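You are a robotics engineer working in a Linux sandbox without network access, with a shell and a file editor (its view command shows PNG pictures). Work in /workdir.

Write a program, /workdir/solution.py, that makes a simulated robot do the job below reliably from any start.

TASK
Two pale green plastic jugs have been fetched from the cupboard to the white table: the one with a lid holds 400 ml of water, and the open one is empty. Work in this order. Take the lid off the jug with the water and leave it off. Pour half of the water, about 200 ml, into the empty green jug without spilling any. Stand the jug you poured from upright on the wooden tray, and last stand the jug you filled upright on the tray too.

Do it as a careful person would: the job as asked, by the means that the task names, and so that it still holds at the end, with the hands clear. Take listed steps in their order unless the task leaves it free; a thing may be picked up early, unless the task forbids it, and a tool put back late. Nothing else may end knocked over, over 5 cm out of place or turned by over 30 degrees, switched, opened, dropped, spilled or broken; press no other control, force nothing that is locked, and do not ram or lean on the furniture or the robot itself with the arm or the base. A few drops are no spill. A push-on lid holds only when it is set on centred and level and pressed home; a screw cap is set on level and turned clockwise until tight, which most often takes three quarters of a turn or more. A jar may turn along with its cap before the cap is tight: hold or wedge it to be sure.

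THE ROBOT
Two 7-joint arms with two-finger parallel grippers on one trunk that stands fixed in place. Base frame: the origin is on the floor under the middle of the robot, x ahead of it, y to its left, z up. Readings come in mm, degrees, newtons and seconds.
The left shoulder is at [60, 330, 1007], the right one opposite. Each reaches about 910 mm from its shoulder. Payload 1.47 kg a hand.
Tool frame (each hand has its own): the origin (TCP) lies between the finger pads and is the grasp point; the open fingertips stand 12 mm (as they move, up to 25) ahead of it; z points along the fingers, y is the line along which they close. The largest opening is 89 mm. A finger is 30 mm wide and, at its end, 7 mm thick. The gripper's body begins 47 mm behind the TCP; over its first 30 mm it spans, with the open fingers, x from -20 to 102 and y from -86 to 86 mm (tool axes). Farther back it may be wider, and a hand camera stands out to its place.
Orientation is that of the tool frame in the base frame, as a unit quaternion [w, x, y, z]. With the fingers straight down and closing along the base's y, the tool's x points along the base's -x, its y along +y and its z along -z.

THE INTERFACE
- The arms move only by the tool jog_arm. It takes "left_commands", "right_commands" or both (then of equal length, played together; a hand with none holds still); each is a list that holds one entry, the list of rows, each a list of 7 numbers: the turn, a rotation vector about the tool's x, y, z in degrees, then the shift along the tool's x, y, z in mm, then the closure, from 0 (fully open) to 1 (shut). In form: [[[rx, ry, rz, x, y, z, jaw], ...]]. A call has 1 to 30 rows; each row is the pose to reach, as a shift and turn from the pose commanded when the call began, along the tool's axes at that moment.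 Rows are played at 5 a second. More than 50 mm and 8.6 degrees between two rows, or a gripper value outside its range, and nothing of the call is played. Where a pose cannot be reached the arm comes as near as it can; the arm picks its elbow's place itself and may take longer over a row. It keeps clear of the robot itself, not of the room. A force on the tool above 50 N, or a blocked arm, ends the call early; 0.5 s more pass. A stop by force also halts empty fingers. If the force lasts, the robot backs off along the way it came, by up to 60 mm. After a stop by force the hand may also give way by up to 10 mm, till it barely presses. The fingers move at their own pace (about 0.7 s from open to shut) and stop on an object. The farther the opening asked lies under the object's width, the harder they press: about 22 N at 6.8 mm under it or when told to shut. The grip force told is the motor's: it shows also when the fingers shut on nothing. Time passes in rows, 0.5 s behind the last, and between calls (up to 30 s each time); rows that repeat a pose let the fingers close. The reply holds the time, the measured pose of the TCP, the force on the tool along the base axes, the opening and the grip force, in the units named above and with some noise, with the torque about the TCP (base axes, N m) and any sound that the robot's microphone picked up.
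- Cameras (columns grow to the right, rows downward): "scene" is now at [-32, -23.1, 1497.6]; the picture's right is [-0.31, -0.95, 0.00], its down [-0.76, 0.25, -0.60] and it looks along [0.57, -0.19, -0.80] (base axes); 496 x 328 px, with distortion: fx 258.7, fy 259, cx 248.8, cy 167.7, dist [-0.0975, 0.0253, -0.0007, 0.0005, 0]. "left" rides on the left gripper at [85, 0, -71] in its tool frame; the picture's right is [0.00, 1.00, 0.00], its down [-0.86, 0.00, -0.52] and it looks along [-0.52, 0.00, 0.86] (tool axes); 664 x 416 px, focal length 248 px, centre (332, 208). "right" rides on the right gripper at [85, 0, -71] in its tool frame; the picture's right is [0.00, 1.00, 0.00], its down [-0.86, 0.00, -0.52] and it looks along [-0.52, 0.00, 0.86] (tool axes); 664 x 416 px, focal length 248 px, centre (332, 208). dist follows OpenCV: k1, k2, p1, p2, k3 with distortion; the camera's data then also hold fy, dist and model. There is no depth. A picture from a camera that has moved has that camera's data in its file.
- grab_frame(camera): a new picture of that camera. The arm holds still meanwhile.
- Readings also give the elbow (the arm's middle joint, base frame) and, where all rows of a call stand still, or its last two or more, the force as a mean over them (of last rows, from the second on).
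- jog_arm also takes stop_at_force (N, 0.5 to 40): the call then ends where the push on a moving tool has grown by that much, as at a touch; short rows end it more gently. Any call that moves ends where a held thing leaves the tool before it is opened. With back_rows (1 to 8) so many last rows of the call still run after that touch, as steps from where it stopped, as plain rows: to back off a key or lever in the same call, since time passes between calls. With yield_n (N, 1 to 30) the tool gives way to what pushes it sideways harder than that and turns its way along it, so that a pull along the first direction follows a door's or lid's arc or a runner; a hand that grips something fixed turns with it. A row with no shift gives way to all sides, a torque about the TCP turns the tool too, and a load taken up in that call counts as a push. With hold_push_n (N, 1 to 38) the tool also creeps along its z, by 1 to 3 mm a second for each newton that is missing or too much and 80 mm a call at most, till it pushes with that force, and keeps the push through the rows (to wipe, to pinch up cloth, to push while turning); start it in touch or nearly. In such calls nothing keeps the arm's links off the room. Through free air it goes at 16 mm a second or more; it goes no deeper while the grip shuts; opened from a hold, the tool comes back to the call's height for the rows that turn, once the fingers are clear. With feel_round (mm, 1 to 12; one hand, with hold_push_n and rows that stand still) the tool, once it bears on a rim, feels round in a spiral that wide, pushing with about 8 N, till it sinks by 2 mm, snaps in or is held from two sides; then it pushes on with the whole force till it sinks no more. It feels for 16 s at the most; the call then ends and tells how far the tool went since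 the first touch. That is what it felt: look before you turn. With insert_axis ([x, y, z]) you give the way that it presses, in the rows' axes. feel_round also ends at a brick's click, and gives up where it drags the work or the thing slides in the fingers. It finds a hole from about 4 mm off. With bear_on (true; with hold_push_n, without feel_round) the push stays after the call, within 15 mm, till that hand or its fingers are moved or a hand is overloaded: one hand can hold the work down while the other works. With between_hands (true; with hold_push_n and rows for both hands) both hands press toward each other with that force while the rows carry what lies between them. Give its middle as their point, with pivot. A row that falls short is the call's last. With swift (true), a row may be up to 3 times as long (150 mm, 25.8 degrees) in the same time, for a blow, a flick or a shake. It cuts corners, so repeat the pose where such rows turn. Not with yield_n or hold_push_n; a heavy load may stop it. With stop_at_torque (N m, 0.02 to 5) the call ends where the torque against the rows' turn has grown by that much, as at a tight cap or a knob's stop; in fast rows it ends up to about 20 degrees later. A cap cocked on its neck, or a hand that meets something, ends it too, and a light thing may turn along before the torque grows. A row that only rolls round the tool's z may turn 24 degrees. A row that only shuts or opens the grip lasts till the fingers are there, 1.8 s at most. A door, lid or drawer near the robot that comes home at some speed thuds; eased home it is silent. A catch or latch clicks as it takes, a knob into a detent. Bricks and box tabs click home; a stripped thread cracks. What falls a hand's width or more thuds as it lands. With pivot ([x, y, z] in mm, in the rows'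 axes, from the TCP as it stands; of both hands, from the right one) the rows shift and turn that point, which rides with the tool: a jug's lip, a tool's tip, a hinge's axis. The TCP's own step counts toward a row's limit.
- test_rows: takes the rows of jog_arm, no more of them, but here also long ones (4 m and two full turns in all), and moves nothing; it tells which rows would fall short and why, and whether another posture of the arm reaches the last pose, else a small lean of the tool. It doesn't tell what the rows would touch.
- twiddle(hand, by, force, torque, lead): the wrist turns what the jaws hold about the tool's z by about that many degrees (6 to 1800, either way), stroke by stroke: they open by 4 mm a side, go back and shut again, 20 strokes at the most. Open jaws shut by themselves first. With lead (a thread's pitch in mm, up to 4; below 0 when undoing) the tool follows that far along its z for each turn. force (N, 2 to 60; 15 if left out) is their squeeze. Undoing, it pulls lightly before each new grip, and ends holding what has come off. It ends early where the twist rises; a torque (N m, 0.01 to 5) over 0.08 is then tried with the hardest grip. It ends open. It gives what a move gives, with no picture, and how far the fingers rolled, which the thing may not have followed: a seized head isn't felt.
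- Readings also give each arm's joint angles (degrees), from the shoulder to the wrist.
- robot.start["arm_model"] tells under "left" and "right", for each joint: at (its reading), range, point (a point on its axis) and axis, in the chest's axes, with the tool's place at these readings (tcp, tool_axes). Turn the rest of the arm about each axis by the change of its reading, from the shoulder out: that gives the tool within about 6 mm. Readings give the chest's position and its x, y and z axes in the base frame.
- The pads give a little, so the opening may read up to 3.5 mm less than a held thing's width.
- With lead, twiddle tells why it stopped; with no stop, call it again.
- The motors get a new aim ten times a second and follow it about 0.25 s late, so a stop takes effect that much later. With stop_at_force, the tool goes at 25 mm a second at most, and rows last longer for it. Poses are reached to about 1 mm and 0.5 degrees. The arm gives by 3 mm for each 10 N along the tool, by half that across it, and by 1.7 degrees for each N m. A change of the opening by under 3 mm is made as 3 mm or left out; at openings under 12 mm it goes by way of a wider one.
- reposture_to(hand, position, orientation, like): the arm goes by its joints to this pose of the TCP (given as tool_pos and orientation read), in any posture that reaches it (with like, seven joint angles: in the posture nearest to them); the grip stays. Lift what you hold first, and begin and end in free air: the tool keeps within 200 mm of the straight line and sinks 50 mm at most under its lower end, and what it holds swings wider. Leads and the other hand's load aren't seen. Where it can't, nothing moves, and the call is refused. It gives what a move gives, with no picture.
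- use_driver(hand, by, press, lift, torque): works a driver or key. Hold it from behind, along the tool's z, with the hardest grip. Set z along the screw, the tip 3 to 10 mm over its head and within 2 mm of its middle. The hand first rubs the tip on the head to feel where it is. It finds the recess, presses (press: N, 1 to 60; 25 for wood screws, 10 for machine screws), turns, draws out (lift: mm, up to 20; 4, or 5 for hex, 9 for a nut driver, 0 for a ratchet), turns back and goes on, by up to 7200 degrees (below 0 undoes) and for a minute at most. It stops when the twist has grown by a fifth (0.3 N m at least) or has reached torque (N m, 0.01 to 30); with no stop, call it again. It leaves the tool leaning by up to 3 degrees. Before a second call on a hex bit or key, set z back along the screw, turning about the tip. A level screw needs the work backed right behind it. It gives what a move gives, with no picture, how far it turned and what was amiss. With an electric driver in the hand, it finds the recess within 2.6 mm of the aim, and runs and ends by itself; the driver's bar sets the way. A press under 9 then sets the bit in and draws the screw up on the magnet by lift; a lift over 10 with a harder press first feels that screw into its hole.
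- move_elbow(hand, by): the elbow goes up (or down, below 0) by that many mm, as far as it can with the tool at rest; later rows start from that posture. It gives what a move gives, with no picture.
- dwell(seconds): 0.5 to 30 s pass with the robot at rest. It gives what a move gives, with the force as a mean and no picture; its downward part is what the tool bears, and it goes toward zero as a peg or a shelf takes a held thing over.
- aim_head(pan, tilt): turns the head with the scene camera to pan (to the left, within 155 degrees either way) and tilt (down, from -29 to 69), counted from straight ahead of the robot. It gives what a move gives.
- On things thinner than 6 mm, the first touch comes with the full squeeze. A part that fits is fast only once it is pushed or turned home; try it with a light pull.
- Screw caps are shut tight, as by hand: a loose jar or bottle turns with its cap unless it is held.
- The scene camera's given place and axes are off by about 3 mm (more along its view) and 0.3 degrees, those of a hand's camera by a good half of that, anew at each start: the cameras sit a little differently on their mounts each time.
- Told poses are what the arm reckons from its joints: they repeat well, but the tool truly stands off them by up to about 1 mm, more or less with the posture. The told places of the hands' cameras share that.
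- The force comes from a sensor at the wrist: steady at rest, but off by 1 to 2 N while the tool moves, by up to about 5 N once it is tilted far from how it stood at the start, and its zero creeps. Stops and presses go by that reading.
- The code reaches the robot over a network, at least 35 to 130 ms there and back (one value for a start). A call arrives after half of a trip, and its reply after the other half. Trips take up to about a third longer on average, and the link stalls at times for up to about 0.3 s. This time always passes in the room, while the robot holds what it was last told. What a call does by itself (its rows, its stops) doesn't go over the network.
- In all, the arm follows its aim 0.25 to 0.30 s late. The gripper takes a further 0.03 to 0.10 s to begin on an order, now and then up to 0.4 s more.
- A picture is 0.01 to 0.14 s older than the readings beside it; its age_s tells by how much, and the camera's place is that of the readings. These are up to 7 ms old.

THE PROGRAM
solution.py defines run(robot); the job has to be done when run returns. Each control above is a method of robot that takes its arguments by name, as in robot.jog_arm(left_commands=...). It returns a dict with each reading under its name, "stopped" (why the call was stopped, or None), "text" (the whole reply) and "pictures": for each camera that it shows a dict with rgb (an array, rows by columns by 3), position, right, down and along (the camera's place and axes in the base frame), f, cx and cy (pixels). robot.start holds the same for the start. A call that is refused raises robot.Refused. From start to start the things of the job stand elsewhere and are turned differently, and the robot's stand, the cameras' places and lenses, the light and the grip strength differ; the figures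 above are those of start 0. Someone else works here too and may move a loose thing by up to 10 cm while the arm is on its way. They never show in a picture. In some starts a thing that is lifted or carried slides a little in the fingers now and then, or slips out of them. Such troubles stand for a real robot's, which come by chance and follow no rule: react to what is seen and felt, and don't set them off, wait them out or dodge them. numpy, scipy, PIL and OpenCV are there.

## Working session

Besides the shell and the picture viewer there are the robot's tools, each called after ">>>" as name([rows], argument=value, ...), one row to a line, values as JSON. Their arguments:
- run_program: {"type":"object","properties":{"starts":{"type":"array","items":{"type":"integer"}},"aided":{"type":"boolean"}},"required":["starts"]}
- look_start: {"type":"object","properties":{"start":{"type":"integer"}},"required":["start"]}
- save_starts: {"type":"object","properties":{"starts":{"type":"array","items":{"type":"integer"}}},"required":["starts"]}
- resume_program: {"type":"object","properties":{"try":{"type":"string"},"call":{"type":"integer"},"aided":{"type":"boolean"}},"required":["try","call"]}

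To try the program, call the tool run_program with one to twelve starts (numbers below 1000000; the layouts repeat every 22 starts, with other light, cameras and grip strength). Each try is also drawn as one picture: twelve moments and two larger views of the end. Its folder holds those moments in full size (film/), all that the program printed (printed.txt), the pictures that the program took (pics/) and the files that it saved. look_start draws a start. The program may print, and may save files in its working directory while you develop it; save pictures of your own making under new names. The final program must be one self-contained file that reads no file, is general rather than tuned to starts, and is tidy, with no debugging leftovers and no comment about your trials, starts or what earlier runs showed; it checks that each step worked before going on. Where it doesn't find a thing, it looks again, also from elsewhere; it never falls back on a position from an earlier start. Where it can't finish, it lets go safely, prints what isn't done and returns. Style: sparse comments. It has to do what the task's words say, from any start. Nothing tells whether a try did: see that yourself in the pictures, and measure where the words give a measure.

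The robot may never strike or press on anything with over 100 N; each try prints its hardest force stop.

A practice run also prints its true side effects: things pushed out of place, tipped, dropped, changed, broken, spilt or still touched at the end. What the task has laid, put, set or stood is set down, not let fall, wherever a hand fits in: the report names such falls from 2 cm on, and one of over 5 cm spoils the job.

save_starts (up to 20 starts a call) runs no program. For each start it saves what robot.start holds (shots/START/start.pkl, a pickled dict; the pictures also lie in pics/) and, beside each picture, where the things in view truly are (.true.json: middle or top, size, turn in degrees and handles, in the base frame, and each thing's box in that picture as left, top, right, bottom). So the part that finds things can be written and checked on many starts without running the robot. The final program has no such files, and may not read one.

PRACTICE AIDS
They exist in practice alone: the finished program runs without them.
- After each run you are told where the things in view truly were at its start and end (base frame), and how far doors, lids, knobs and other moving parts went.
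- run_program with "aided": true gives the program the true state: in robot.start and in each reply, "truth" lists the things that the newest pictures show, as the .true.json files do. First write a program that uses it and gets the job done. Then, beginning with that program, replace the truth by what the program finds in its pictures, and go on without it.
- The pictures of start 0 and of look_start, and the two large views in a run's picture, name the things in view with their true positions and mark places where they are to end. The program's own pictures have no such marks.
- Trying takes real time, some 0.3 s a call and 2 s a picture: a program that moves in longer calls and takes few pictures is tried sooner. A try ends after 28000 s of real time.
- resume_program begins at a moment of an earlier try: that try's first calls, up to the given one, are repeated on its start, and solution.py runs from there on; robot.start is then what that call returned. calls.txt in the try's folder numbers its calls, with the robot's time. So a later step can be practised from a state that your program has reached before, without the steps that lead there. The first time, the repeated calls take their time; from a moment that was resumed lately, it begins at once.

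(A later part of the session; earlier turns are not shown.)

View /workdir/pics/z.png

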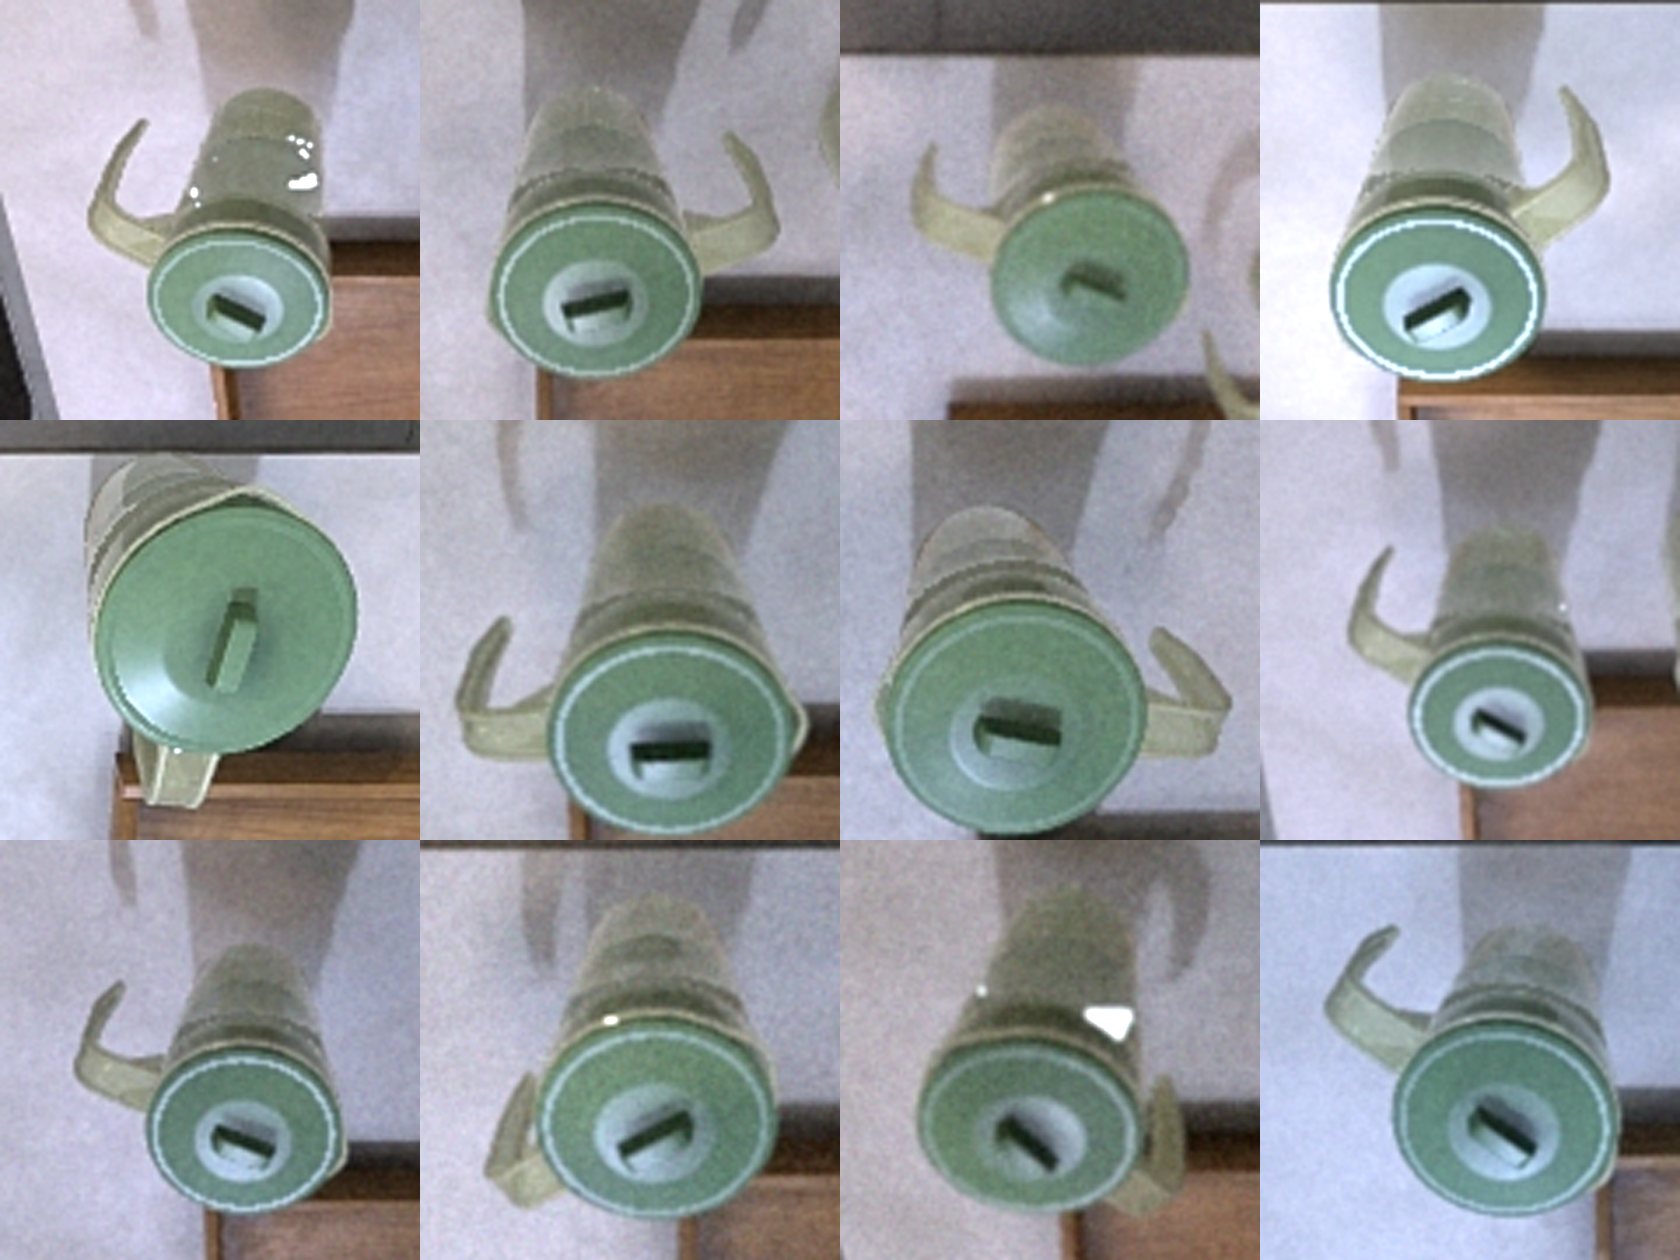

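```bash
mkdir -p /workdir/dev; cd /workdir; cat > dev/base.py <<'EOF'
import math
import numpy as np
import cv2
from scipy.spatial.transform import Rotation as Rot

UP = np.array([0.0, 0.0, 1.0])

def unit(v):
    v = np.asarray(v, float)
    return v / np.linalg.norm(v)

def hdir(deg):
    return np.array([math.cos(math.radians(deg)), math.sin(math.radians(deg)), 0.0])

def turn(axis, deg):
    return Rot.from_rotvec(unit(axis) * math.radians(deg)).as_matrix()

def frame(z, x):
    z = unit(z); x = unit(np.asarray(x, float) - z * np.dot(x, z))
    return np.column_stack([x, np.cross(z, x), z])

def q2m(q):
    return Rot.from_quat([q[1], q[2], q[3], q[0]]).as_matrix()

def m2q(R):
    x, y, z, w = Rot.from_matrix(R).as_quat()
    return [float(w), float(x), float(y), float(z)]

class Bot:
    def __init__(s, robot):
        s.r = robot; s.last = robot.start; s.jaw = {'left': 0.0, 'right': 0.0}
        s.cmd = {h: s.pose(h) for h in ('left', 'right')}
        for h in s.jaw:
            if s.last[h + '_gripper_force'] > 5: s.jaw[h] = 1.0
    def pose(s, h):
        return np.array(s.last[h + '_tool_pos']), q2m(s.last[h + '_orientation'])
    def path(s, h, poses, jaw=None, v=30, w=6, hold=0, **kw):
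        if jaw is not None: s.jaw[h] = jaw
        p0, R0 = s.cmd[h]; seq = []
        for p1, R1 in poses:
            p1 = np.asarray(p1, float)
            rv = Rot.from_matrix(R0.T @ R1).as_rotvec()
            n = max(1, int(math.ceil(max(np.linalg.norm(p1 - p0) / v, np.degrees(np.linalg.norm(rv)) / w))))
            for i in range(1, n + 1):
                seq.append((p0 + (p1 - p0) * i / n, R0 @ Rot.from_rotvec(rv * i / n).as_matrix()))
            p0, R0 = p1, R1
        seq += [seq[-1]] * hold
        for i in range(0, len(seq), 30):
            p0, R0 = s.cmd[h]
            rows = [[*map(float, np.degrees(Rot.from_matrix(R0.T @ R).as_rotvec())), *map(float, R0.T @ (p - p0)), s.jaw[h]] for p, R in seq[i:i + 30]]
            s.last = s.r.jog_arm(**{h + '_commands': [rows]}, **kw)
            s.cmd[h] = seq[i:i + 30][-1]
            if s.last['stopped']:
                print('STOP', s.last['stopped']); s.cmd[h] = s.pose(h); return False
        return True
    def go(s, h, p, R=None, **kw):
        return s.path(h, [(p, s.cmd[h][1] if R is None else R)], **kw)
    def grip(s, h, jaw):
        return s.go(h, *s.cmd[h], jaw=jaw)
    def repost(s, h, p, R, like=None):
        kw = {} if like is None else {'like': [float(a) for a in like]}
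        s.last = s.r.reposture_to(hand=h, position=[float(a) for a in p], orientation=m2q(R), **kw)
        s.cmd[h] = (np.array(p, float), R)
    def show(s, h, tag=''):
        L = s.last; p, R = s.pose(h)
        e = np.degrees(Rot.from_matrix(R @ s.cmd[h][1].T).as_rotvec())
        print(tag, 't', L['clock'], 'p', p, 'err', np.round(p - s.cmd[h][0], 1), np.round(e, 1), 'F', L[h + '_contact_force'], 'T', L[h + '_ft_torque'], 'gap', L[h + '_finger_gap'], L[h + '_gripper_force'], 'q', L[h + '_joint angles'])
    def truth(s):
        for t in s.last.get('truth', []): print('   ', {k: v for k, v in t.items() if k != 'box'})
EOF
cat > dev/e1.py <<'EOF'
def run(robot):
    b = Bot(robot)
    T = robot.start['truth']; print(T)
    jugs = [t for t in T if t['name'] == 'jug']
    for t in jugs:
        d = hdir(t['yaw'] - 90); t['d'] = d; t['c'] = np.array(t['centre']) - 19.5 * d
    A, B = sorted(jugs, key=lambda t: t['c'][1])
    h = 'right'
    r = robot.jog_arm(right_commands=[[[0,0,0,0,0,-10,0]]]); print(r['text']); print(r.keys(), r['pictures'].keys())
    b.last = r; b.cmd[h] = b.pose(h)
    r = robot.test_rows(right_commands=[[[0,0,0,0,0,-10,0],[0,0,0,-900,0,0,0]]]); print(r)
    r = robot.dwell(seconds=2); print(r['text'])
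    b.go('left', [350, 300, 1150])
    def look(target, view, dist, upv):
        along = unit(view); 
        down = unit(-np.asarray(upv, float) + along * np.dot(upv, along))
        z = 0.8566 * along - 0.516 * down; x = -0.516 * along - 0.8566 * down
        R = frame(z, x); p = np.asarray(target) - along * dist - R @ np.array([85, 0, -71.])
        try:
            b.go(h, b.cmd[h][0] * [1, 1, 0] + [0, 0, 1080])
            b.repost(h, [p[0], p[1], max(p[2], 1050)], R)
            b.go(h, p, R, hold=2); b.show(h)
            robot.grab_frame(camera=h)
        except robot.Refused as e: print(e)
    for J in (A, B):
        c = J['c'] * [1, 1, 0]
        look(c + [0, 0, 883], [0, 0, -1], 170, [-1, 0, 0])
        look(c + [0, 0, 800] + 20 * J['d'], [1, 0, -0.55], 230, UP)
        look(c + [0, 0, 800] + 20 * J['d'], [1, 0.6, -1.2], 240, UP)
EOF
cat dev/base.py dev/e1.py > solution.py
```

```text
(no output)
```

>>> run_program(starts=[7], aided=true)

```text
start 7: the program ran to its end; ended at 41 s after 24 calls; force stops 0; side effects: none; picture: runs/003_start7/film.png
truly, at the start (base frame, mm): jug middle [510.0, -275.0, 797.0], turned 6.0 degrees; jug middle [513.0, -2.0, 797.0], turned -144.0 degrees; tray top [770.0, -117.0, 719.0], turned -90.0 degrees; jug lid middle [508.0, -256.0, 882.0], turned 6.0 degrees
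truly, at the end (base frame, mm): jug middle [510.0, -275.0, 797.0], turned 6.0 degrees; jug middle [513.0, -2.0, 797.0], turned -144.0 degrees; tray top [770.0, -117.0, 719.0], turned -90.0 degrees; jug lid middle [508.0, -256.0, 882.0], turned 6.0 degrees; wooden tray middle [770.0, -117.0, 741.0], turned -90.0 degrees
at the shoulder); short by 615.0 mm and 0.0 degrees; no clear posture reaches the last pose from here)', 'right hand would fall short': 'row 2 (row 2: joint 1 at its end (1 is at the shoulder); short by 615.0 mm and 0.0 degrees; no clear posture reaches the last pose from here)', 'truth': [{'name': 'jug', 'centre': [510.0, -275.0, 797.0], 'size': [106.0, 155.0, 173.0], 'yaw': 6.0, 'tilt': 0, 'foot_top_z': [710.0, 883.0], 'handles': [[517.0, -348.0, 821.0]]}, {'name': 'jug', 'centre': [513.0, -2.0, 797.0], 'size': [106.0, 155.0, 173.0], 'yaw': -144.0, 'tilt': 0, 'foot_top_z': [710.0, 883.0], 'handles': [[471.0, 56.0, 821.0]]}, {'name': 'tray', 'top': [770.0, -117.0, 719.0], 'size': [368.0, 248.0], 'yaw': -90.0}, {'name': 'jug lid', 'centre': [508.0, -256.0, 882.0], 'size': [105.0, 105.0, 52.0], 'yaw': 6.0, 'tilt': 0, 'foot_top_z': [857.0, 908.0], 'handles': [[508.0, -256.0, 902.0]]}], 'pictures': {}}
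clock: 3.5
left_tool_pos: [318.5, 36.4, 1141.6]
left_orientation: [0.0, 0.0, 1.0, 0.0]
left_contact_force: [0.1, 0.0, 0.2]
left_mean force: [0.05, 0.0, 0.02]
left_ft_torque: [-0.01, 0.02, 0.0]
left_finger_gap: 88.8
left_gripper_force: 0.1
left_joint angles: [40.6, -15.2, 6.6, 103.9, 1.7, 91.2, -133.0]
left_elbow: [35.9, 342.9, 1303.0]
right_tool_pos: [379.9, -266.1, 1124.7]
right_orientation: [0.001, 0.002, 1.0, 0.001]
right_contact_force: [-0.1, 0.4, 0.0]
right_mean force: [-0.17, 0.32, -0.04]
right_ft_torque: [-0.06, -0.02, 0.01]
right_finger_gap: 88.8
right_gripper_force: 0.0
right_joint angles: [74.9, -42.4, -39.0, 115.8, -25.4, 98.5, -139.9]
right_elbow: [48.1, -500.1, 1251.1]
chest position: [0.1, 0.0, 1007.1]
chest axes: [[1.0, 0.0, 0.0], [0.0, 1.0, 0.0], [0.0, 0.0, 1.0]]
head pan, tilt: [-6.1, 57.8]
 t 11.5 p [ 544.2 -255.8  948.4] err [ 0.1 -0.2  0.1] [-0.1  0.  -0.2] F [0.0, 0.3, 0.0] T [-0.04, 0.0, 0.03] gap 88.8 0.1 q [-29.0, 45.2, 57.2, 73.9, -23.4, 108.0, -152.7]
it found no way there; nothing moved
 t 19.9 p [ 406.9 -337.4  871.5] err [-0.  -0.  -0.3] [ 0.1 -0.1 -0. ] F [-0.6, 0.3, 0.3] T [-0.02, 0.02, -0.07] gap 88.8 0.1 q [-34.5, -10.9, -0.2, 172.6, 108.7, 68.5, -162.0]
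it found no way there; nothing moved
 t 32.0 p [385.7  -1.9 828.4] err [ 0.2 -0.3 -0.3] [-0.2 -0.  -0.1] F [-0.8, 0.4, 0.2] T [0.01, 0.03, -0.05] gap 88.8 0.1 q [-19.8, -104.1, 118.0, 146.0, 3.2, 11.3, 117.6]
 t 40.5 p [409.9 -64.  871.6] err [ 0.3 -0.5 -0.2] [-0.  -0.1  0. ] F [-0.7, 0.3, 0.1] T [-0.02, -0.01, -0.08] gap 88.8 0.0 q [65.0, 38.7, -20.1, 162.2, 13.8, -90.4, 17.1]
```

```bash
cd /workdir; ls runs/003_start7 runs/003_start7/pics; cat runs/003_start7/calls.txt | cut -c1-150; head -c 3500 runs/003_start7/printed.txt | tail -c 2800
```

```text
runs/003_start7:
calls.txt
film
film.png
pics
printed.txt
solution.py

runs/003_start7/pics:
000_left.json
000_left.png
000_right.json
000_right.png
000_scene.json
000_scene.png
010_right.json
010_right.png
017_right.json
017_right.png
025_right.json
025_right.png
031_right.json
031_right.png
1 0.8 s jog_arm
2 0.9 s test_rows
3 3.5 s dwell
4 5.9 s jog_arm
5 6.9 s jog_arm
6 9.7 s reposture_to
7 11.5 s jog_arm
8 11.5 s grab_frame
9 13.2 s jog_arm
10 14.1 s jog_arm
11 17.4 s reposture_to
12 19.9 s jog_arm
13 20.0 s grab_frame
14 22.0 s jog_arm
15 22.9 s jog_arm
16 28.4 s reposture_to
17 32.0 s jog_arm
18 32.1 s grab_frame
19 34.5 s jog_arm
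20 36.4 s reposture_to
21 40.5 s jog_arm
22 40.6 s grab_frame
ntact_force: [0.1, 0.0, 0.0]
left_ft_torque: [0.0, 0.01, 0.0]
left_finger_gap: 88.8
left_gripper_force: 0.1
left_joint angles: [40.6, -15.2, 6.6, 103.9, 1.7, 91.2, -133.0]
left_elbow: [35.9, 342.9, 1303.0]
right_tool_pos: [380.0, -266.1, 1125.1]
right_orientation: [0.001, 0.002, 1.0, 0.001]
right_contact_force: [-0.2, 0.3, -0.1]
right_ft_torque: [-0.05, -0.03, 0.01]
right_finger_gap: 88.8
right_gripper_force: 0.1
right_joint angles: [74.9, -42.4, -39.0, 115.8, -25.4, 98.5, -139.9]
right_elbow: [48.1, -500.1, 1251.1]
right joints allow a turn about the tool's z of: [350.0, -90.0]
chest position: [0.1, 0.0, 1007.1]
chest axes: [[1.0, 0.0, 0.0], [0.0, 1.0, 0.0], [0.0, 0.0, 1.0]]
head pan, tilt: [-6.1, 57.8]
dict_keys(['stopped', 'text', 'clock', 'left_tool_pos', 'left_orientation', 'left_contact_force', 'left_ft_torque', 'left_finger_gap', 'left_gripper_force', 'left_joint angles', 'left_elbow', 'right_tool_pos', 'right_orientation', 'right_contact_force', 'right_ft_torque', 'right_finger_gap', 'right_gripper_force', 'right_joint angles', 'right_elbow', "right joints allow a turn about the tool's z of", 'chest position', 'chest axes', 'head pan, tilt', 'truth', 'pictures']) dict_keys([])
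{'stopped': None, 'text': 'right hand would fall short: row 2 (row 2: joint 1 at its end (1 is at the shoulder); short by 615.0 mm and 0.0 degrees; no clear posture reaches the last pose from here)', 'right hand would fall short': 'row 2 (row 2: joint 1 at its end (1 is at the shoulder); short by 615.0 mm and 0.0 degrees; no clear posture reaches the last pose from here)', 'truth': [{'name': 'jug', 'centre': [510.0, -275.0, 797.0], 'size': [106.0, 155.0, 173.0], 'yaw': 6.0, 'tilt': 0, 'foot_top_z': [710.0, 883.0], 'handles': [[517.0, -348.0, 821.0]]}, {'name': 'jug', 'centre': [513.0, -2.0, 797.0], 'size': [106.0, 155.0, 173.0], 'yaw': -144.0, 'tilt': 0, 'foot_top_z': [710.0, 883.0], 'handles': [[471.0, 56.0, 821.0]]}, {'name': 'tray', 'top': [770.0, -117.0, 719.0], 'size': [368.0, 248.0], 'yaw': -90.0}, {'name': 'jug lid', 'centre': [508.0, -256.0, 882.0], 'size': [105.0, 105.0, 52.0], 'yaw': 6.0, 'tilt': 0, 'foot_top_z': [857.0, 908.0], 'handles': [[508.0, -256.0, 902.0]]}], 'pictures': {}}
clock: 3.5
left_tool_pos: [318.5, 36.4, 1141.6]
left_orientation: [0.0, 0.0, 1.0, 0.0]
left_contact_force: [0.1, 0.0, 0.2]
left_mean force: [0.05, 0.0, 0.02]
left_ft_torque: [-0.01, 0.02, 0.0]
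left_finger_gap: 88.8
left_gripper_force: 0.1
left_joint angles: [40.6, -15.2, 6.6, 103.9, 1.7, 91.2, -133.0]
left_elbow: [35.9, 342.9, 1303.0]
right_tool_pos: [379.9, -266.1, 1124.7]
right_orientation: [0.001, 0.002, 1.0, 0.001]
right_contact_force: [-0.1, 0.4, 0.0]
right_mean force: [-0.17, 0.32, -0.04]
right_ft_torque: [-0.06, -0.02, 0.01]
right_finger_gap: 88.8
right_gripper_force: 0.0
ri
```

```bash
cd /workdir; cat > dev/mont.py <<'EOF'
import sys,cv2,numpy as np
out=sys.argv[1]; cols=int(sys.argv[2]); sc=float(sys.argv[3])
ims=[]
for f in sys.argv[4:]:
    im=cv2.imread(f); g=np.percentile(im,97); im=np.clip(im*(220/g),0,255).astype(np.uint8)
    im=cv2.resize(im,(int(664*sc),int(416*sc)),interpolation=cv2.INTER_CUBIC)
    cv2.putText(im,'/'.join(f.split('/')[-3::2]),(5,15),0,0.5,(0,255,255),1); ims.append(im)
while len(ims)%cols: ims.append(ims[0]*0)
cv2.imwrite(out,np.vstack([np.hstack(ims[i:i+cols]) for i in range(0,len(ims),cols)]))
EOF
cd runs/003_start7/pics; python3 /workdir/dev/mont.py /workdir/pics/z.png 2 1.4 010_right.png 017_right.png 025_right.png 031_right.png
```

```text
(no output)
```

View /workdir/pics/z.png

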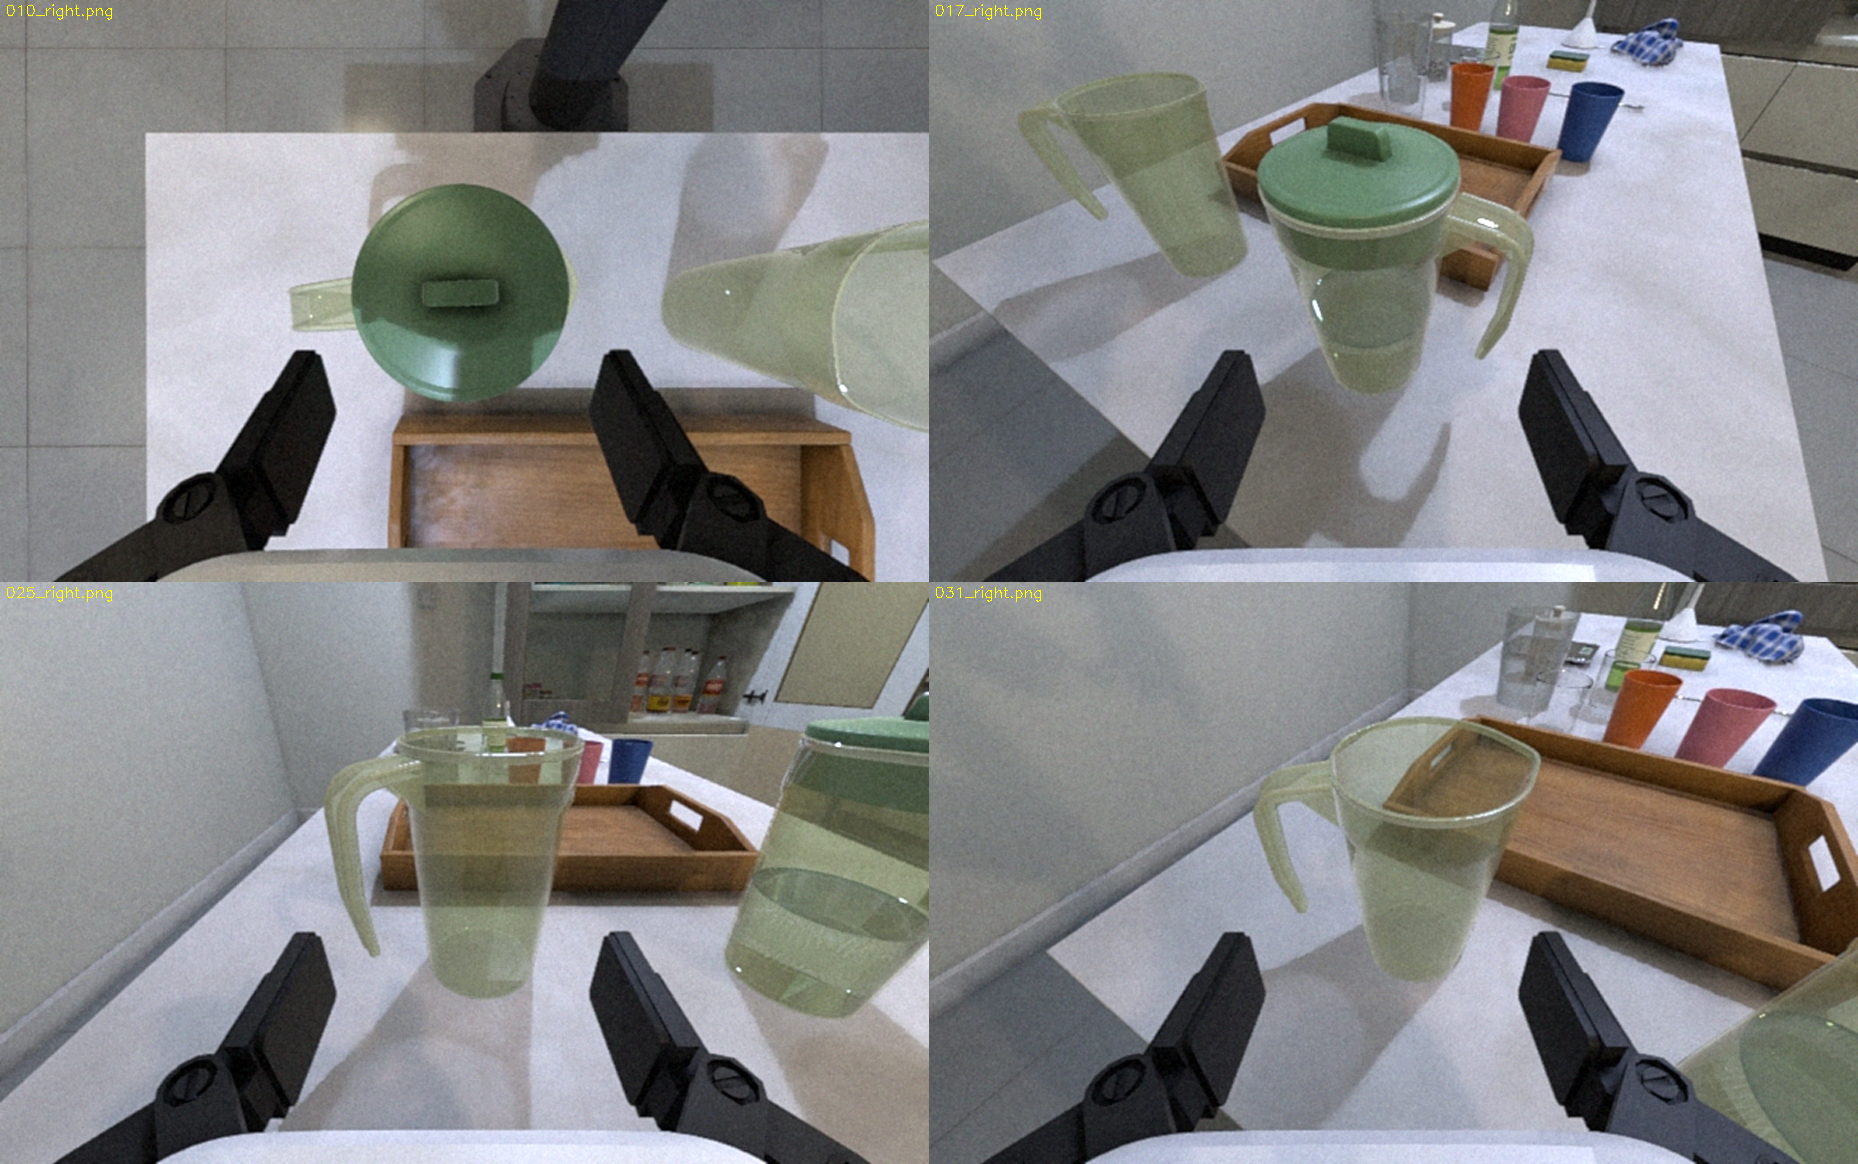

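```bash
cd /workdir; cat > dev/vis0.py <<'EOF'
import json,cv2,numpy as np,sys
sys.path.insert(0,'/workdir/dev')
from base import *
def load(f):
    c=json.load(open(f[:-4]+'.json')); c={k:(np.array(v) if isinstance(v,list) else v) for k,v in c.items()}
    c['rgb']=cv2.imread(f)[...,::-1].copy(); return c
def project(c,P):
    d=np.asarray(P,float)-c['position']; z=np.maximum(d@c['along'],1e-3); x=d@c['right']/z; y=d@c['down']/z
    if 'dist' in c:
        k1,k2,p1,p2,k3=c['dist']; r=x*x+y*y; g=1+k1*r+k2*r*r+k3*r**3
        x,y=x*g+2*p1*x*y+p2*(r+2*x*x),y*g+p1*(r+2*y*y)+2*p2*x*y
    return np.stack([c['cx']+c['f']*x,c['cy']+c.get('fy',c['f'])*y],-1)
def rect(c,o,u,v,ur,vr,s=4,grid=10):
    U,V=np.meshgrid(np.arange(ur[0],ur[1],1/s),np.arange(vr[1],vr[0],-1/s))
    uv=project(c,o+U[...,None]*u+V[...,None]*v).astype(np.float32)-0.5
    im=cv2.remap(c['rgb'],uv[...,0],uv[...,1],cv2.INTER_CUBIC); im=np.clip(im*(220/np.percentile(im,97)),0,255).astype(np.uint8)
    ov=im.copy()
    for a in range(ur[0],ur[1],grid):
        cv2.line(ov,((a-ur[0])*s,0),((a-ur[0])*s,9999),(255,0,0) if a%(5*grid)==0 else (0,0,255),1)
    for a in range(vr[0],vr[1],grid):
        cv2.line(ov,(0,(vr[1]-a)*s),(9999,(vr[1]-a)*s),(255,0,0) if a%(5*grid)==0 else (0,0,255),1)
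    im=cv2.addWeighted(im,0.75,ov,0.25,0)
    for a in range(ur[0],ur[1],grid*2): cv2.putText(im,str(a),((a-ur[0])*s,12),0,0.4,(255,255,0),1)
    for a in range(vr[0],vr[1],grid*2): cv2.putText(im,str(a),(0,(vr[1]-a)*s),0,0.4,(255,255,0),1)
    return im
EOF
python3 -c "
exec(open('dev/vis0.py').read())
D='runs/003_start7/pics/'
dB=hdir(-144-90); cB=np.array([513,-2,710.])-19.5*dB
dA=hdir(6-90); cA=np.array([508,-256,710.])
a=rect(load(D+'025_right.png'),cB,dB,UP,(-80,120),(-20,210))
b=rect(load(D+'017_right.png'),cA,dA,UP,(-80,120),(-20,210))
c=rect(load(D+'010_right.png'),cA+[0,0,198],dA,np.cross(UP,dA),(-80,120),(-60,60))
d=rect(load(D+'010_right.png'),cA+[0,0,155],dA,np.cross(UP,dA),(-80,120),(-60,60))
cv2.imwrite('pics/z.png',np.vstack([np.hstack([a,b]),np.hstack([c,d])])[...,::-1])
"
```

```text
(no output)
```

View /workdir/pics/z.png

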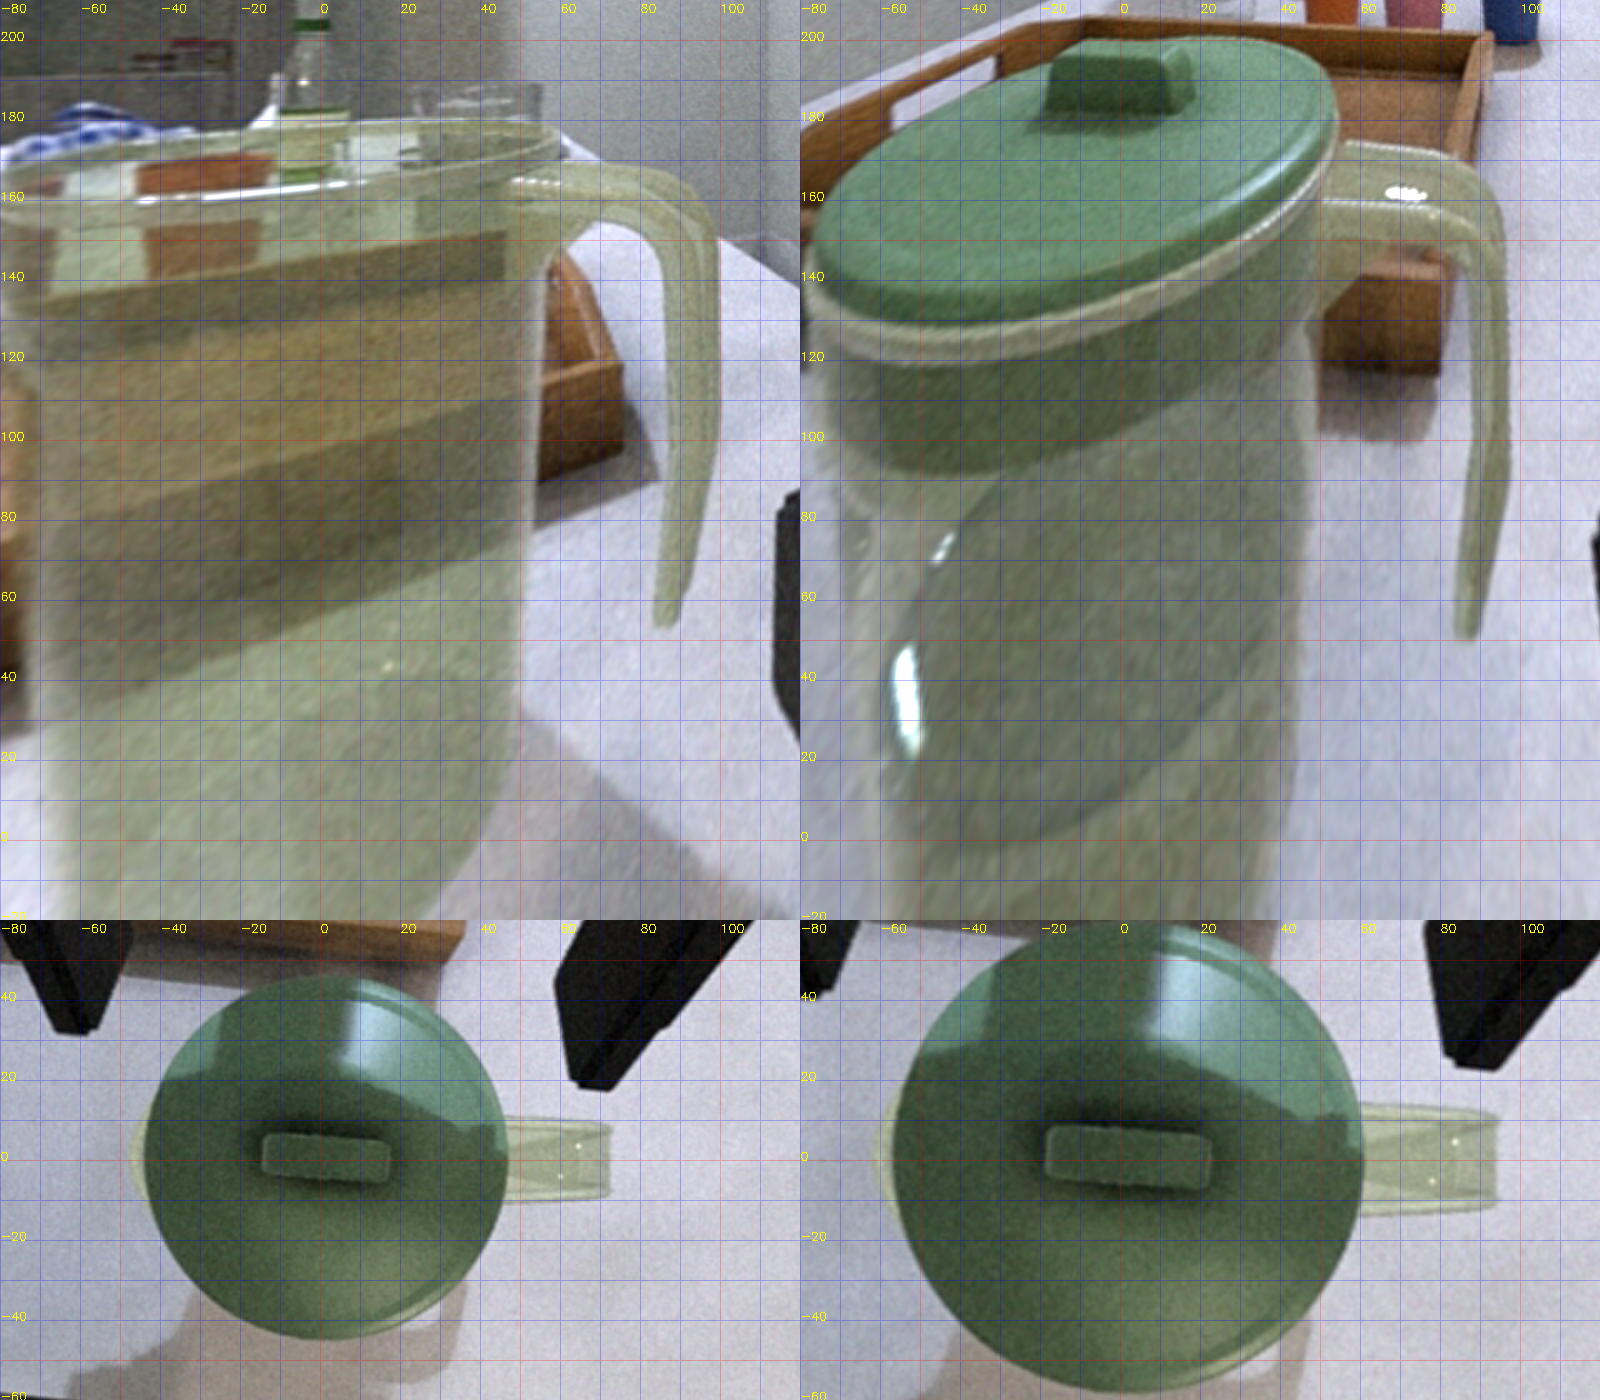

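```bash
cd /workdir; cat > dev/e2.py <<'EOF'
def run(robot):
    b = Bot(robot)
    T = robot.start['truth']
    jugs = [t for t in T if t['name'] == 'jug']
    for t in jugs:
        d = hdir(t['yaw'] - 90); t['d'] = d; t['c'] = (np.array(t['centre']) - 19.5 * d) * [1, 1, 0] + [0, 0, 710]
    A, B = sorted(jugs, key=lambda t: t['c'][1])
    h = 'right'
    b.go('left', [350, 300, 1150])
    R = frame(-UP, A['d'])
    b.go(h, A['c'] + [0, 0, 260], R, jaw=0.5); b.show(h)
    b.go(h, A['c'] + [0, 0, 208], R, v=10); b.show(h)
    robot.grab_frame(camera=h)
    b.grip(h, 1); b.show(h)
    for k in range(8):
        b.go(h, b.cmd[h][0] + [0, 0, 1.5 if k < 5 else 10], hold=3); b.show(h); print(b.last['right_mean force'])
    b.last = robot.grab_frame(camera=h); b.truth()
    b.go(h, b.cmd[h][0] + [0, 0, 30])
    b.go(h, [400, -130, 990]); b.go(h, [400, -130, 790]); b.show(h)
    b.go(h, [400, -130, 760], stop_at_force=3, v=5); b.show(h)
    b.grip(h, 0.5); b.go(h, [400, -130, 990])
    b.last = robot.grab_frame(camera=h); b.truth()
EOF
cat dev/base.py dev/e2.py > solution.py
```

```text
(no output)
```

>>> run_program(starts=[7], aided=true)

```text
start 7: the program ran to its end; ended at 31 s after 21 calls; force stops 0; side effects: none; picture: runs/004_start7/film.png
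truly, at the start (base frame, mm): jug middle [510.0, -275.0, 797.0], turned 6.0 degrees; jug middle [513.0, -2.0, 797.0], turned -144.0 degrees; tray top [770.0, -117.0, 719.0], turned -90.0 degrees; jug lid middle [508.0, -256.0, 882.0], turned 6.0 degrees
truly, at the end (base frame, mm): jug middle [510.0, -275.0, 797.0], turned 6.0 degrees; jug middle [513.0, -2.0, 797.0], turned -144.0 degrees; tray top [770.0, -117.0, 719.0], turned -90.0 degrees; jug lid middle [508.0, -256.0, 882.0], turned 6.0 degrees
 20.2 q [146.1, -108.1, -32.8, 113.0, -85.7, 149.2, -175.1]
[-0.17, 0.14, -0.24]
 t 16.7 p [ 468.6 -258.9 1007.5] err [-39.4  -3.3  82. ] [ -0.1   0.7 -28.8] F [-0.1, 0.2, 0.0] T [-0.02, -0.01, 0.01] gap 0.0 19.7 q [146.1, -107.9, -32.8, 112.9, -85.6, 149.2, -175.1]
[-0.12, 0.19, 0.01]
 t 18.1 p [ 468.4 -259.5 1018.3] err [-39.6  -3.9  82.8] [ -0.1   0.7 -28.8] F [-0.3, 0.2, 0.0] T [-0.03, -0.05, 0.01] gap 0.0 20.2 q [145.4, -105.3, -33.3, 111.3, -83.7, 148.2, -174.9]
[-0.26, 0.26, 0.07]
 t 19.6 p [ 468.5 -258.9 1028.1] err [-39.5  -3.3  82.6] [ -0.1   0.7 -28.8] F [-0.3, -0.4, 0.1] T [0.07, -0.04, 0.0] gap 0.0 20.4 q [144.4, -102.8, -34.2, 109.9, -81.9, 146.8, -174.9]
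[-0.24, -0.28, 0.16]
 t 21.0 p [ 468.8 -259.  1037.8] err [-39.2  -3.4  82.3] [ -0.1   0.7 -28.8] F [-0.1, 0.3, -0.5] T [-0.03, -0.01, 0.0] gap 0.0 20.4 q [144.7, -101.1, -33.8, 108.4, -81.0, 146.9, -174.8]
[-0.07, 0.19, -0.27]
    {'name': 'jug', 'centre': [510.0, -275.0, 797.0], 'size': [106.0, 155.0, 173.0], 'yaw': 6.0, 'tilt': 0, 'foot_top_z': [710.0, 883.0], 'handles': [[517.0, -348.0, 821.0]]}
    {'name': 'jug', 'centre': [513.0, -2.0, 797.0], 'size': [106.0, 155.0, 173.0], 'yaw': -144.0, 'tilt': 0, 'foot_top_z': [710.0, 883.0], 'handles': [[471.0, 56.0, 821.0]]}
    {'name': 'tray', 'top': [770.0, -117.0, 719.0], 'size': [368.0, 248.0], 'yaw': -90.0}
    {'name': 'jug lid', 'centre': [508.0, -256.0, 882.0], 'size': [105.0, 105.0, 52.0], 'yaw': 6.0, 'tilt': 0, 'foot_top_z': [857.0, 908.0], 'handles': [[508.0, -256.0, 902.0]]}
 t 25.7 p [432.1 -96.9 873.1] err [32.1 33.1 83.1] [ -0.4   0.6 -28.8] F [-0.2, 0.1, -0.1] T [-0.03, -0.04, 0.01] gap 0.0 19.8 q [140.6, -97.4, -69.1, 123.7, -83.8, 111.7, -162.9]
 t 27.5 p [431.2 -97.  842.8] err [31.2 33.  82.8] [ -0.4   0.6 -28.8] F [-0.3, 0.1, -0.2] T [-0.01, -0.06, 0.01] gap 0.0 20.3 q [138.0, -96.2, -74.5, 125.7, -85.3, 106.3, -163.5]
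    {'name': 'jug', 'centre': [510.0, -275.0, 797.0], 'size': [106.0, 155.0, 173.0], 'yaw': 6.0, 'tilt': 0, 'foot_top_z': [710.0, 883.0], 'handles': [[517.0, -348.0, 821.0]]}
    {'name': 'jug', 'centre': [513.0, -2.0, 797.0], 'size': [106.0, 155.0, 173.0], 'yaw': -144.0, 'tilt': 0, 'foot_top_z': [710.0, 883.0], 'handles': [[471.0, 56.0, 821.0]]}
    {'name': 'tray', 'top': [770.0, -117.0, 719.0], 'size': [368.0, 248.0], 'yaw': -90.0}
    {'name': 'jug lid', 'centre': [508.0, -256.0, 882.0], 'size': [105.0, 105.0, 52.0], 'yaw': 6.0, 'tilt': 0, 'foot_top_z': [857.0, 908.0], 'handles': [[508.0, -256.0, 902.0]]}
```

```bash
cd /workdir; cat > dev/kin0.py <<'EOF'

class Chain:
    def __init__(s, start, h):
        m = start['arm_model'][h]
        o, A = np.array(start['chest position']), np.array(start['chest axes']).T
        s.at = np.array(m['at']); s.lo, s.hi = np.array(m['range']).T
        s.pt = np.array(m['point']) @ A.T + o
        s.ax = np.array([unit(A @ a) for a in m['axis']])
        s.tcp = A @ m['tcp'] + o
        u, _, vt = np.linalg.svd(A @ np.array(m['tool_axes']).T); s.R = u @ vt
        s.K = np.array([np.cross(np.eye(3), a) for a in s.ax]); s.KK = s.K @ s.K
    def fk(s, q):
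        d = np.radians(q - s.at); n = len(q)
        R = np.tile(np.eye(3), (n, 1, 1)); t = np.zeros((n, 3))
        pts = np.empty((n, 7, 3)); axs = np.empty((n, 7, 3))
        for j in range(7):
            pts[:, j] = R @ s.pt[j] + t; axs[:, j] = R @ s.ax[j]
            R = R @ (np.eye(3) + np.sin(d[:, j, None, None]) * s.K[j] + (1 - np.cos(d[:, j, None, None])) * s.KK[j])
            t = pts[:, j] - R @ s.pt[j]
        return R @ s.tcp + t, R @ s.R, pts, axs
    def ik(s, q, p, R, iters=40, margin=3):
        q = np.array(q, float)
        for i in range(iters + 1):
            P, Q, pts, axs = s.fk(q)
            e = np.hstack([(p - P) / 300, Rot.from_matrix(R @ Q.transpose(0, 2, 1)).as_rotvec()])
            err = np.linalg.norm(e, axis=1)
            if i == iters or err.max() < 1e-3: break
            J = np.concatenate([np.cross(axs, P[:, None] - pts) / 300, axs], 2).transpose(0, 2, 1)
            e *= np.minimum(1, 0.5 / (err + 1e-9))[:, None]
            dq = (J.transpose(0, 2, 1) @ np.linalg.solve(J @ J.transpose(0, 2, 1) + 1e-3 * np.eye(6), e[..., None]))[..., 0]
            q = np.clip(q + np.degrees(dq), s.lo + margin, s.hi - margin)
        return q, err
    def best(s, p, R, n=150):
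        rng = np.random.default_rng(0)
        q, err = s.ik(rng.uniform(s.lo, s.hi, (n, 7)), p, R)
        q = q[err < 3e-3]
        pts = s.fk(q)[2]
        sc = np.minimum(np.minimum(q - s.lo, s.hi - q).min(1), 40) + np.minimum(pts[:, 3, 2] - 1100, 100) / 10 - np.abs(q - s.at)[:, :6].sum(1) / 50
        return q[np.argmax(sc)]
EOF
python3 -c "
exec(open('dev/base.py').read()); exec(open('dev/kin0.py').read())
import pickle
np.set_printoptions(precision=1,suppress=True,linewidth=150)
for i in [0,7,12]:
  s=pickle.load(open(f'shots/{i}/start.pkl','rb'))
  for h in ['left','right']:
    c=Chain(s,h); P,Q,pts,axs=c.fk(np.zeros((1,7))); print(h,P,Q[0].ravel(),pts[0].ravel(),axs[0].ravel())
s=pickle.load(open(f'shots/7/start.pkl','rb'));c=Chain(s,'right')
print(c.fk(np.array([[-29.0, 45.2, 57.2, 73.9, -23.4, 108.0, -152.7],[65.0, 38.7, -20.1, 162.2, 13.8, -90.4, 17.1],[-19.8, -104.1, 118.0, 146.0, 3.2, 11.3, 117.6]]))[0])
print(c.best(np.array([508,-256,920]),frame(-UP,hdir(-84))))
"
sed -i "s/    b.go(h, A\['c'\] + \[0, 0, 260\], R, jaw=0.5); b.show(h)/    C = Chain(robot.start, h); p = A['c'] + [0, 0, 330]; b.repost(h, p, R, C.best(p, R)); b.show(h)\n&/" dev/e2.py
cat dev/base.py dev/kin0.py dev/e2.py > solution.py
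```

```text
left [[ -41.   330.1 1889.4]] [-1. -0. -0.  0. -1.  0. -0.  0.  1.] [  60.   330.  1007.1   60.   330.  1007.1   60.   330.  1300.1  112.5  330.  1300.1   34.9  330.  1642.6   34.9  330.  1642.6  -41.1  330.  1739.6] [ 0.  0. -1. -0.  1.  0.  0. -0. -1.  0.  1. -0.  0. -0. -1.  0.  1. -0.  0. -0. -1.]
right [[ -40.8 -330.  1889.3]] [-1. -0.  0.  0. -1.  0.  0.  0.  1.] [  60.  -330.  1007.1   60.  -330.  1007.1   60.1 -330.  1300.1  112.6 -330.  1300.1   35.1 -330.  1642.6   35.1 -330.  1642.6  -40.9 -330.  1739.5] [ 0.  0.  1.  0.  1.  0.  0.  0.  1.  0.  1.  0.  0. -0.  1.  0.  1. -0.  0.  0.  1.]
left [[ -40.9  330.1 1889.2]] [-1. -0. -0.  0. -1.  0. -0.  0.  1.] [  60.2  330.  1007.1   60.2  330.  1007.1   60.2  330.  1300.1  112.7  330.  1300.1   35.2  330.  1642.5   35.2  330.  1642.5  -40.9  330.1 1739.4] [ 0.  0. -1.  0.  1.  0.  0.  0. -1.  0.  1. -0.  0. -0. -1.  0.  1. -0.  0. -0. -1.]
right [[ -41.  -330.  1889.3]] [-1. -0. -0.  0. -1. -0. -0. -0.  1.] [  60.  -330.  1007.1   60.  -330.  1007.1   60.  -330.  1300.1  112.6 -330.  1300.1   35.1 -330.  1642.6   35.1 -330.  1642.6  -40.9 -330.  1739.5] [ 0.  0.  1.  0.  1.  0. -0. -0.  1.  0.  1. -0. -0.  0.  1.  0.  1. -0. -0. -0.  1.]
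left [[ -41.1  330.1 1889.3]] [-1. -0. -0.  0. -1.  0. -0.  0.  1.] [  60.   330.1 1006.9   60.   330.1 1006.9   59.9  330.1 1299.9  112.5  330.1 1299.9   34.9  330.1 1642.4   34.9  330.1 1642.4  -41.1  330.1 1739.5] [ 0.  0. -1.  0.  1.  0. -0. -0. -1.  0.  1.  0.  0.  0. -1.  0.  1.  0.  0. -0. -1.]
right [[ -41.  -329.8 1889.3]] [-1. -0. -0.  0. -1.  0. -0.  0.  1.] [  59.8 -329.9 1006.9   59.8 -329.9 1006.9   59.8 -330.  1299.9  112.3 -329.9 1300.    34.9 -329.9 1642.5   34.9 -329.9 1642.5  -41.1 -329.9 1739.5] [ 0.  0.  1.  0.  1.  0.  0. -0.  1.  0.  1. -0. -0. -0.  1.  0.  1. -0. -0.  0.  1.]
[[ 544.1 -256.4  948.4]
 [ 410.   -64.   871.9]
 [ 385.8   -2.1  828.5]]
[103.1 -21.8 -88.  123.8 -25.5  59.6 112.8]
```

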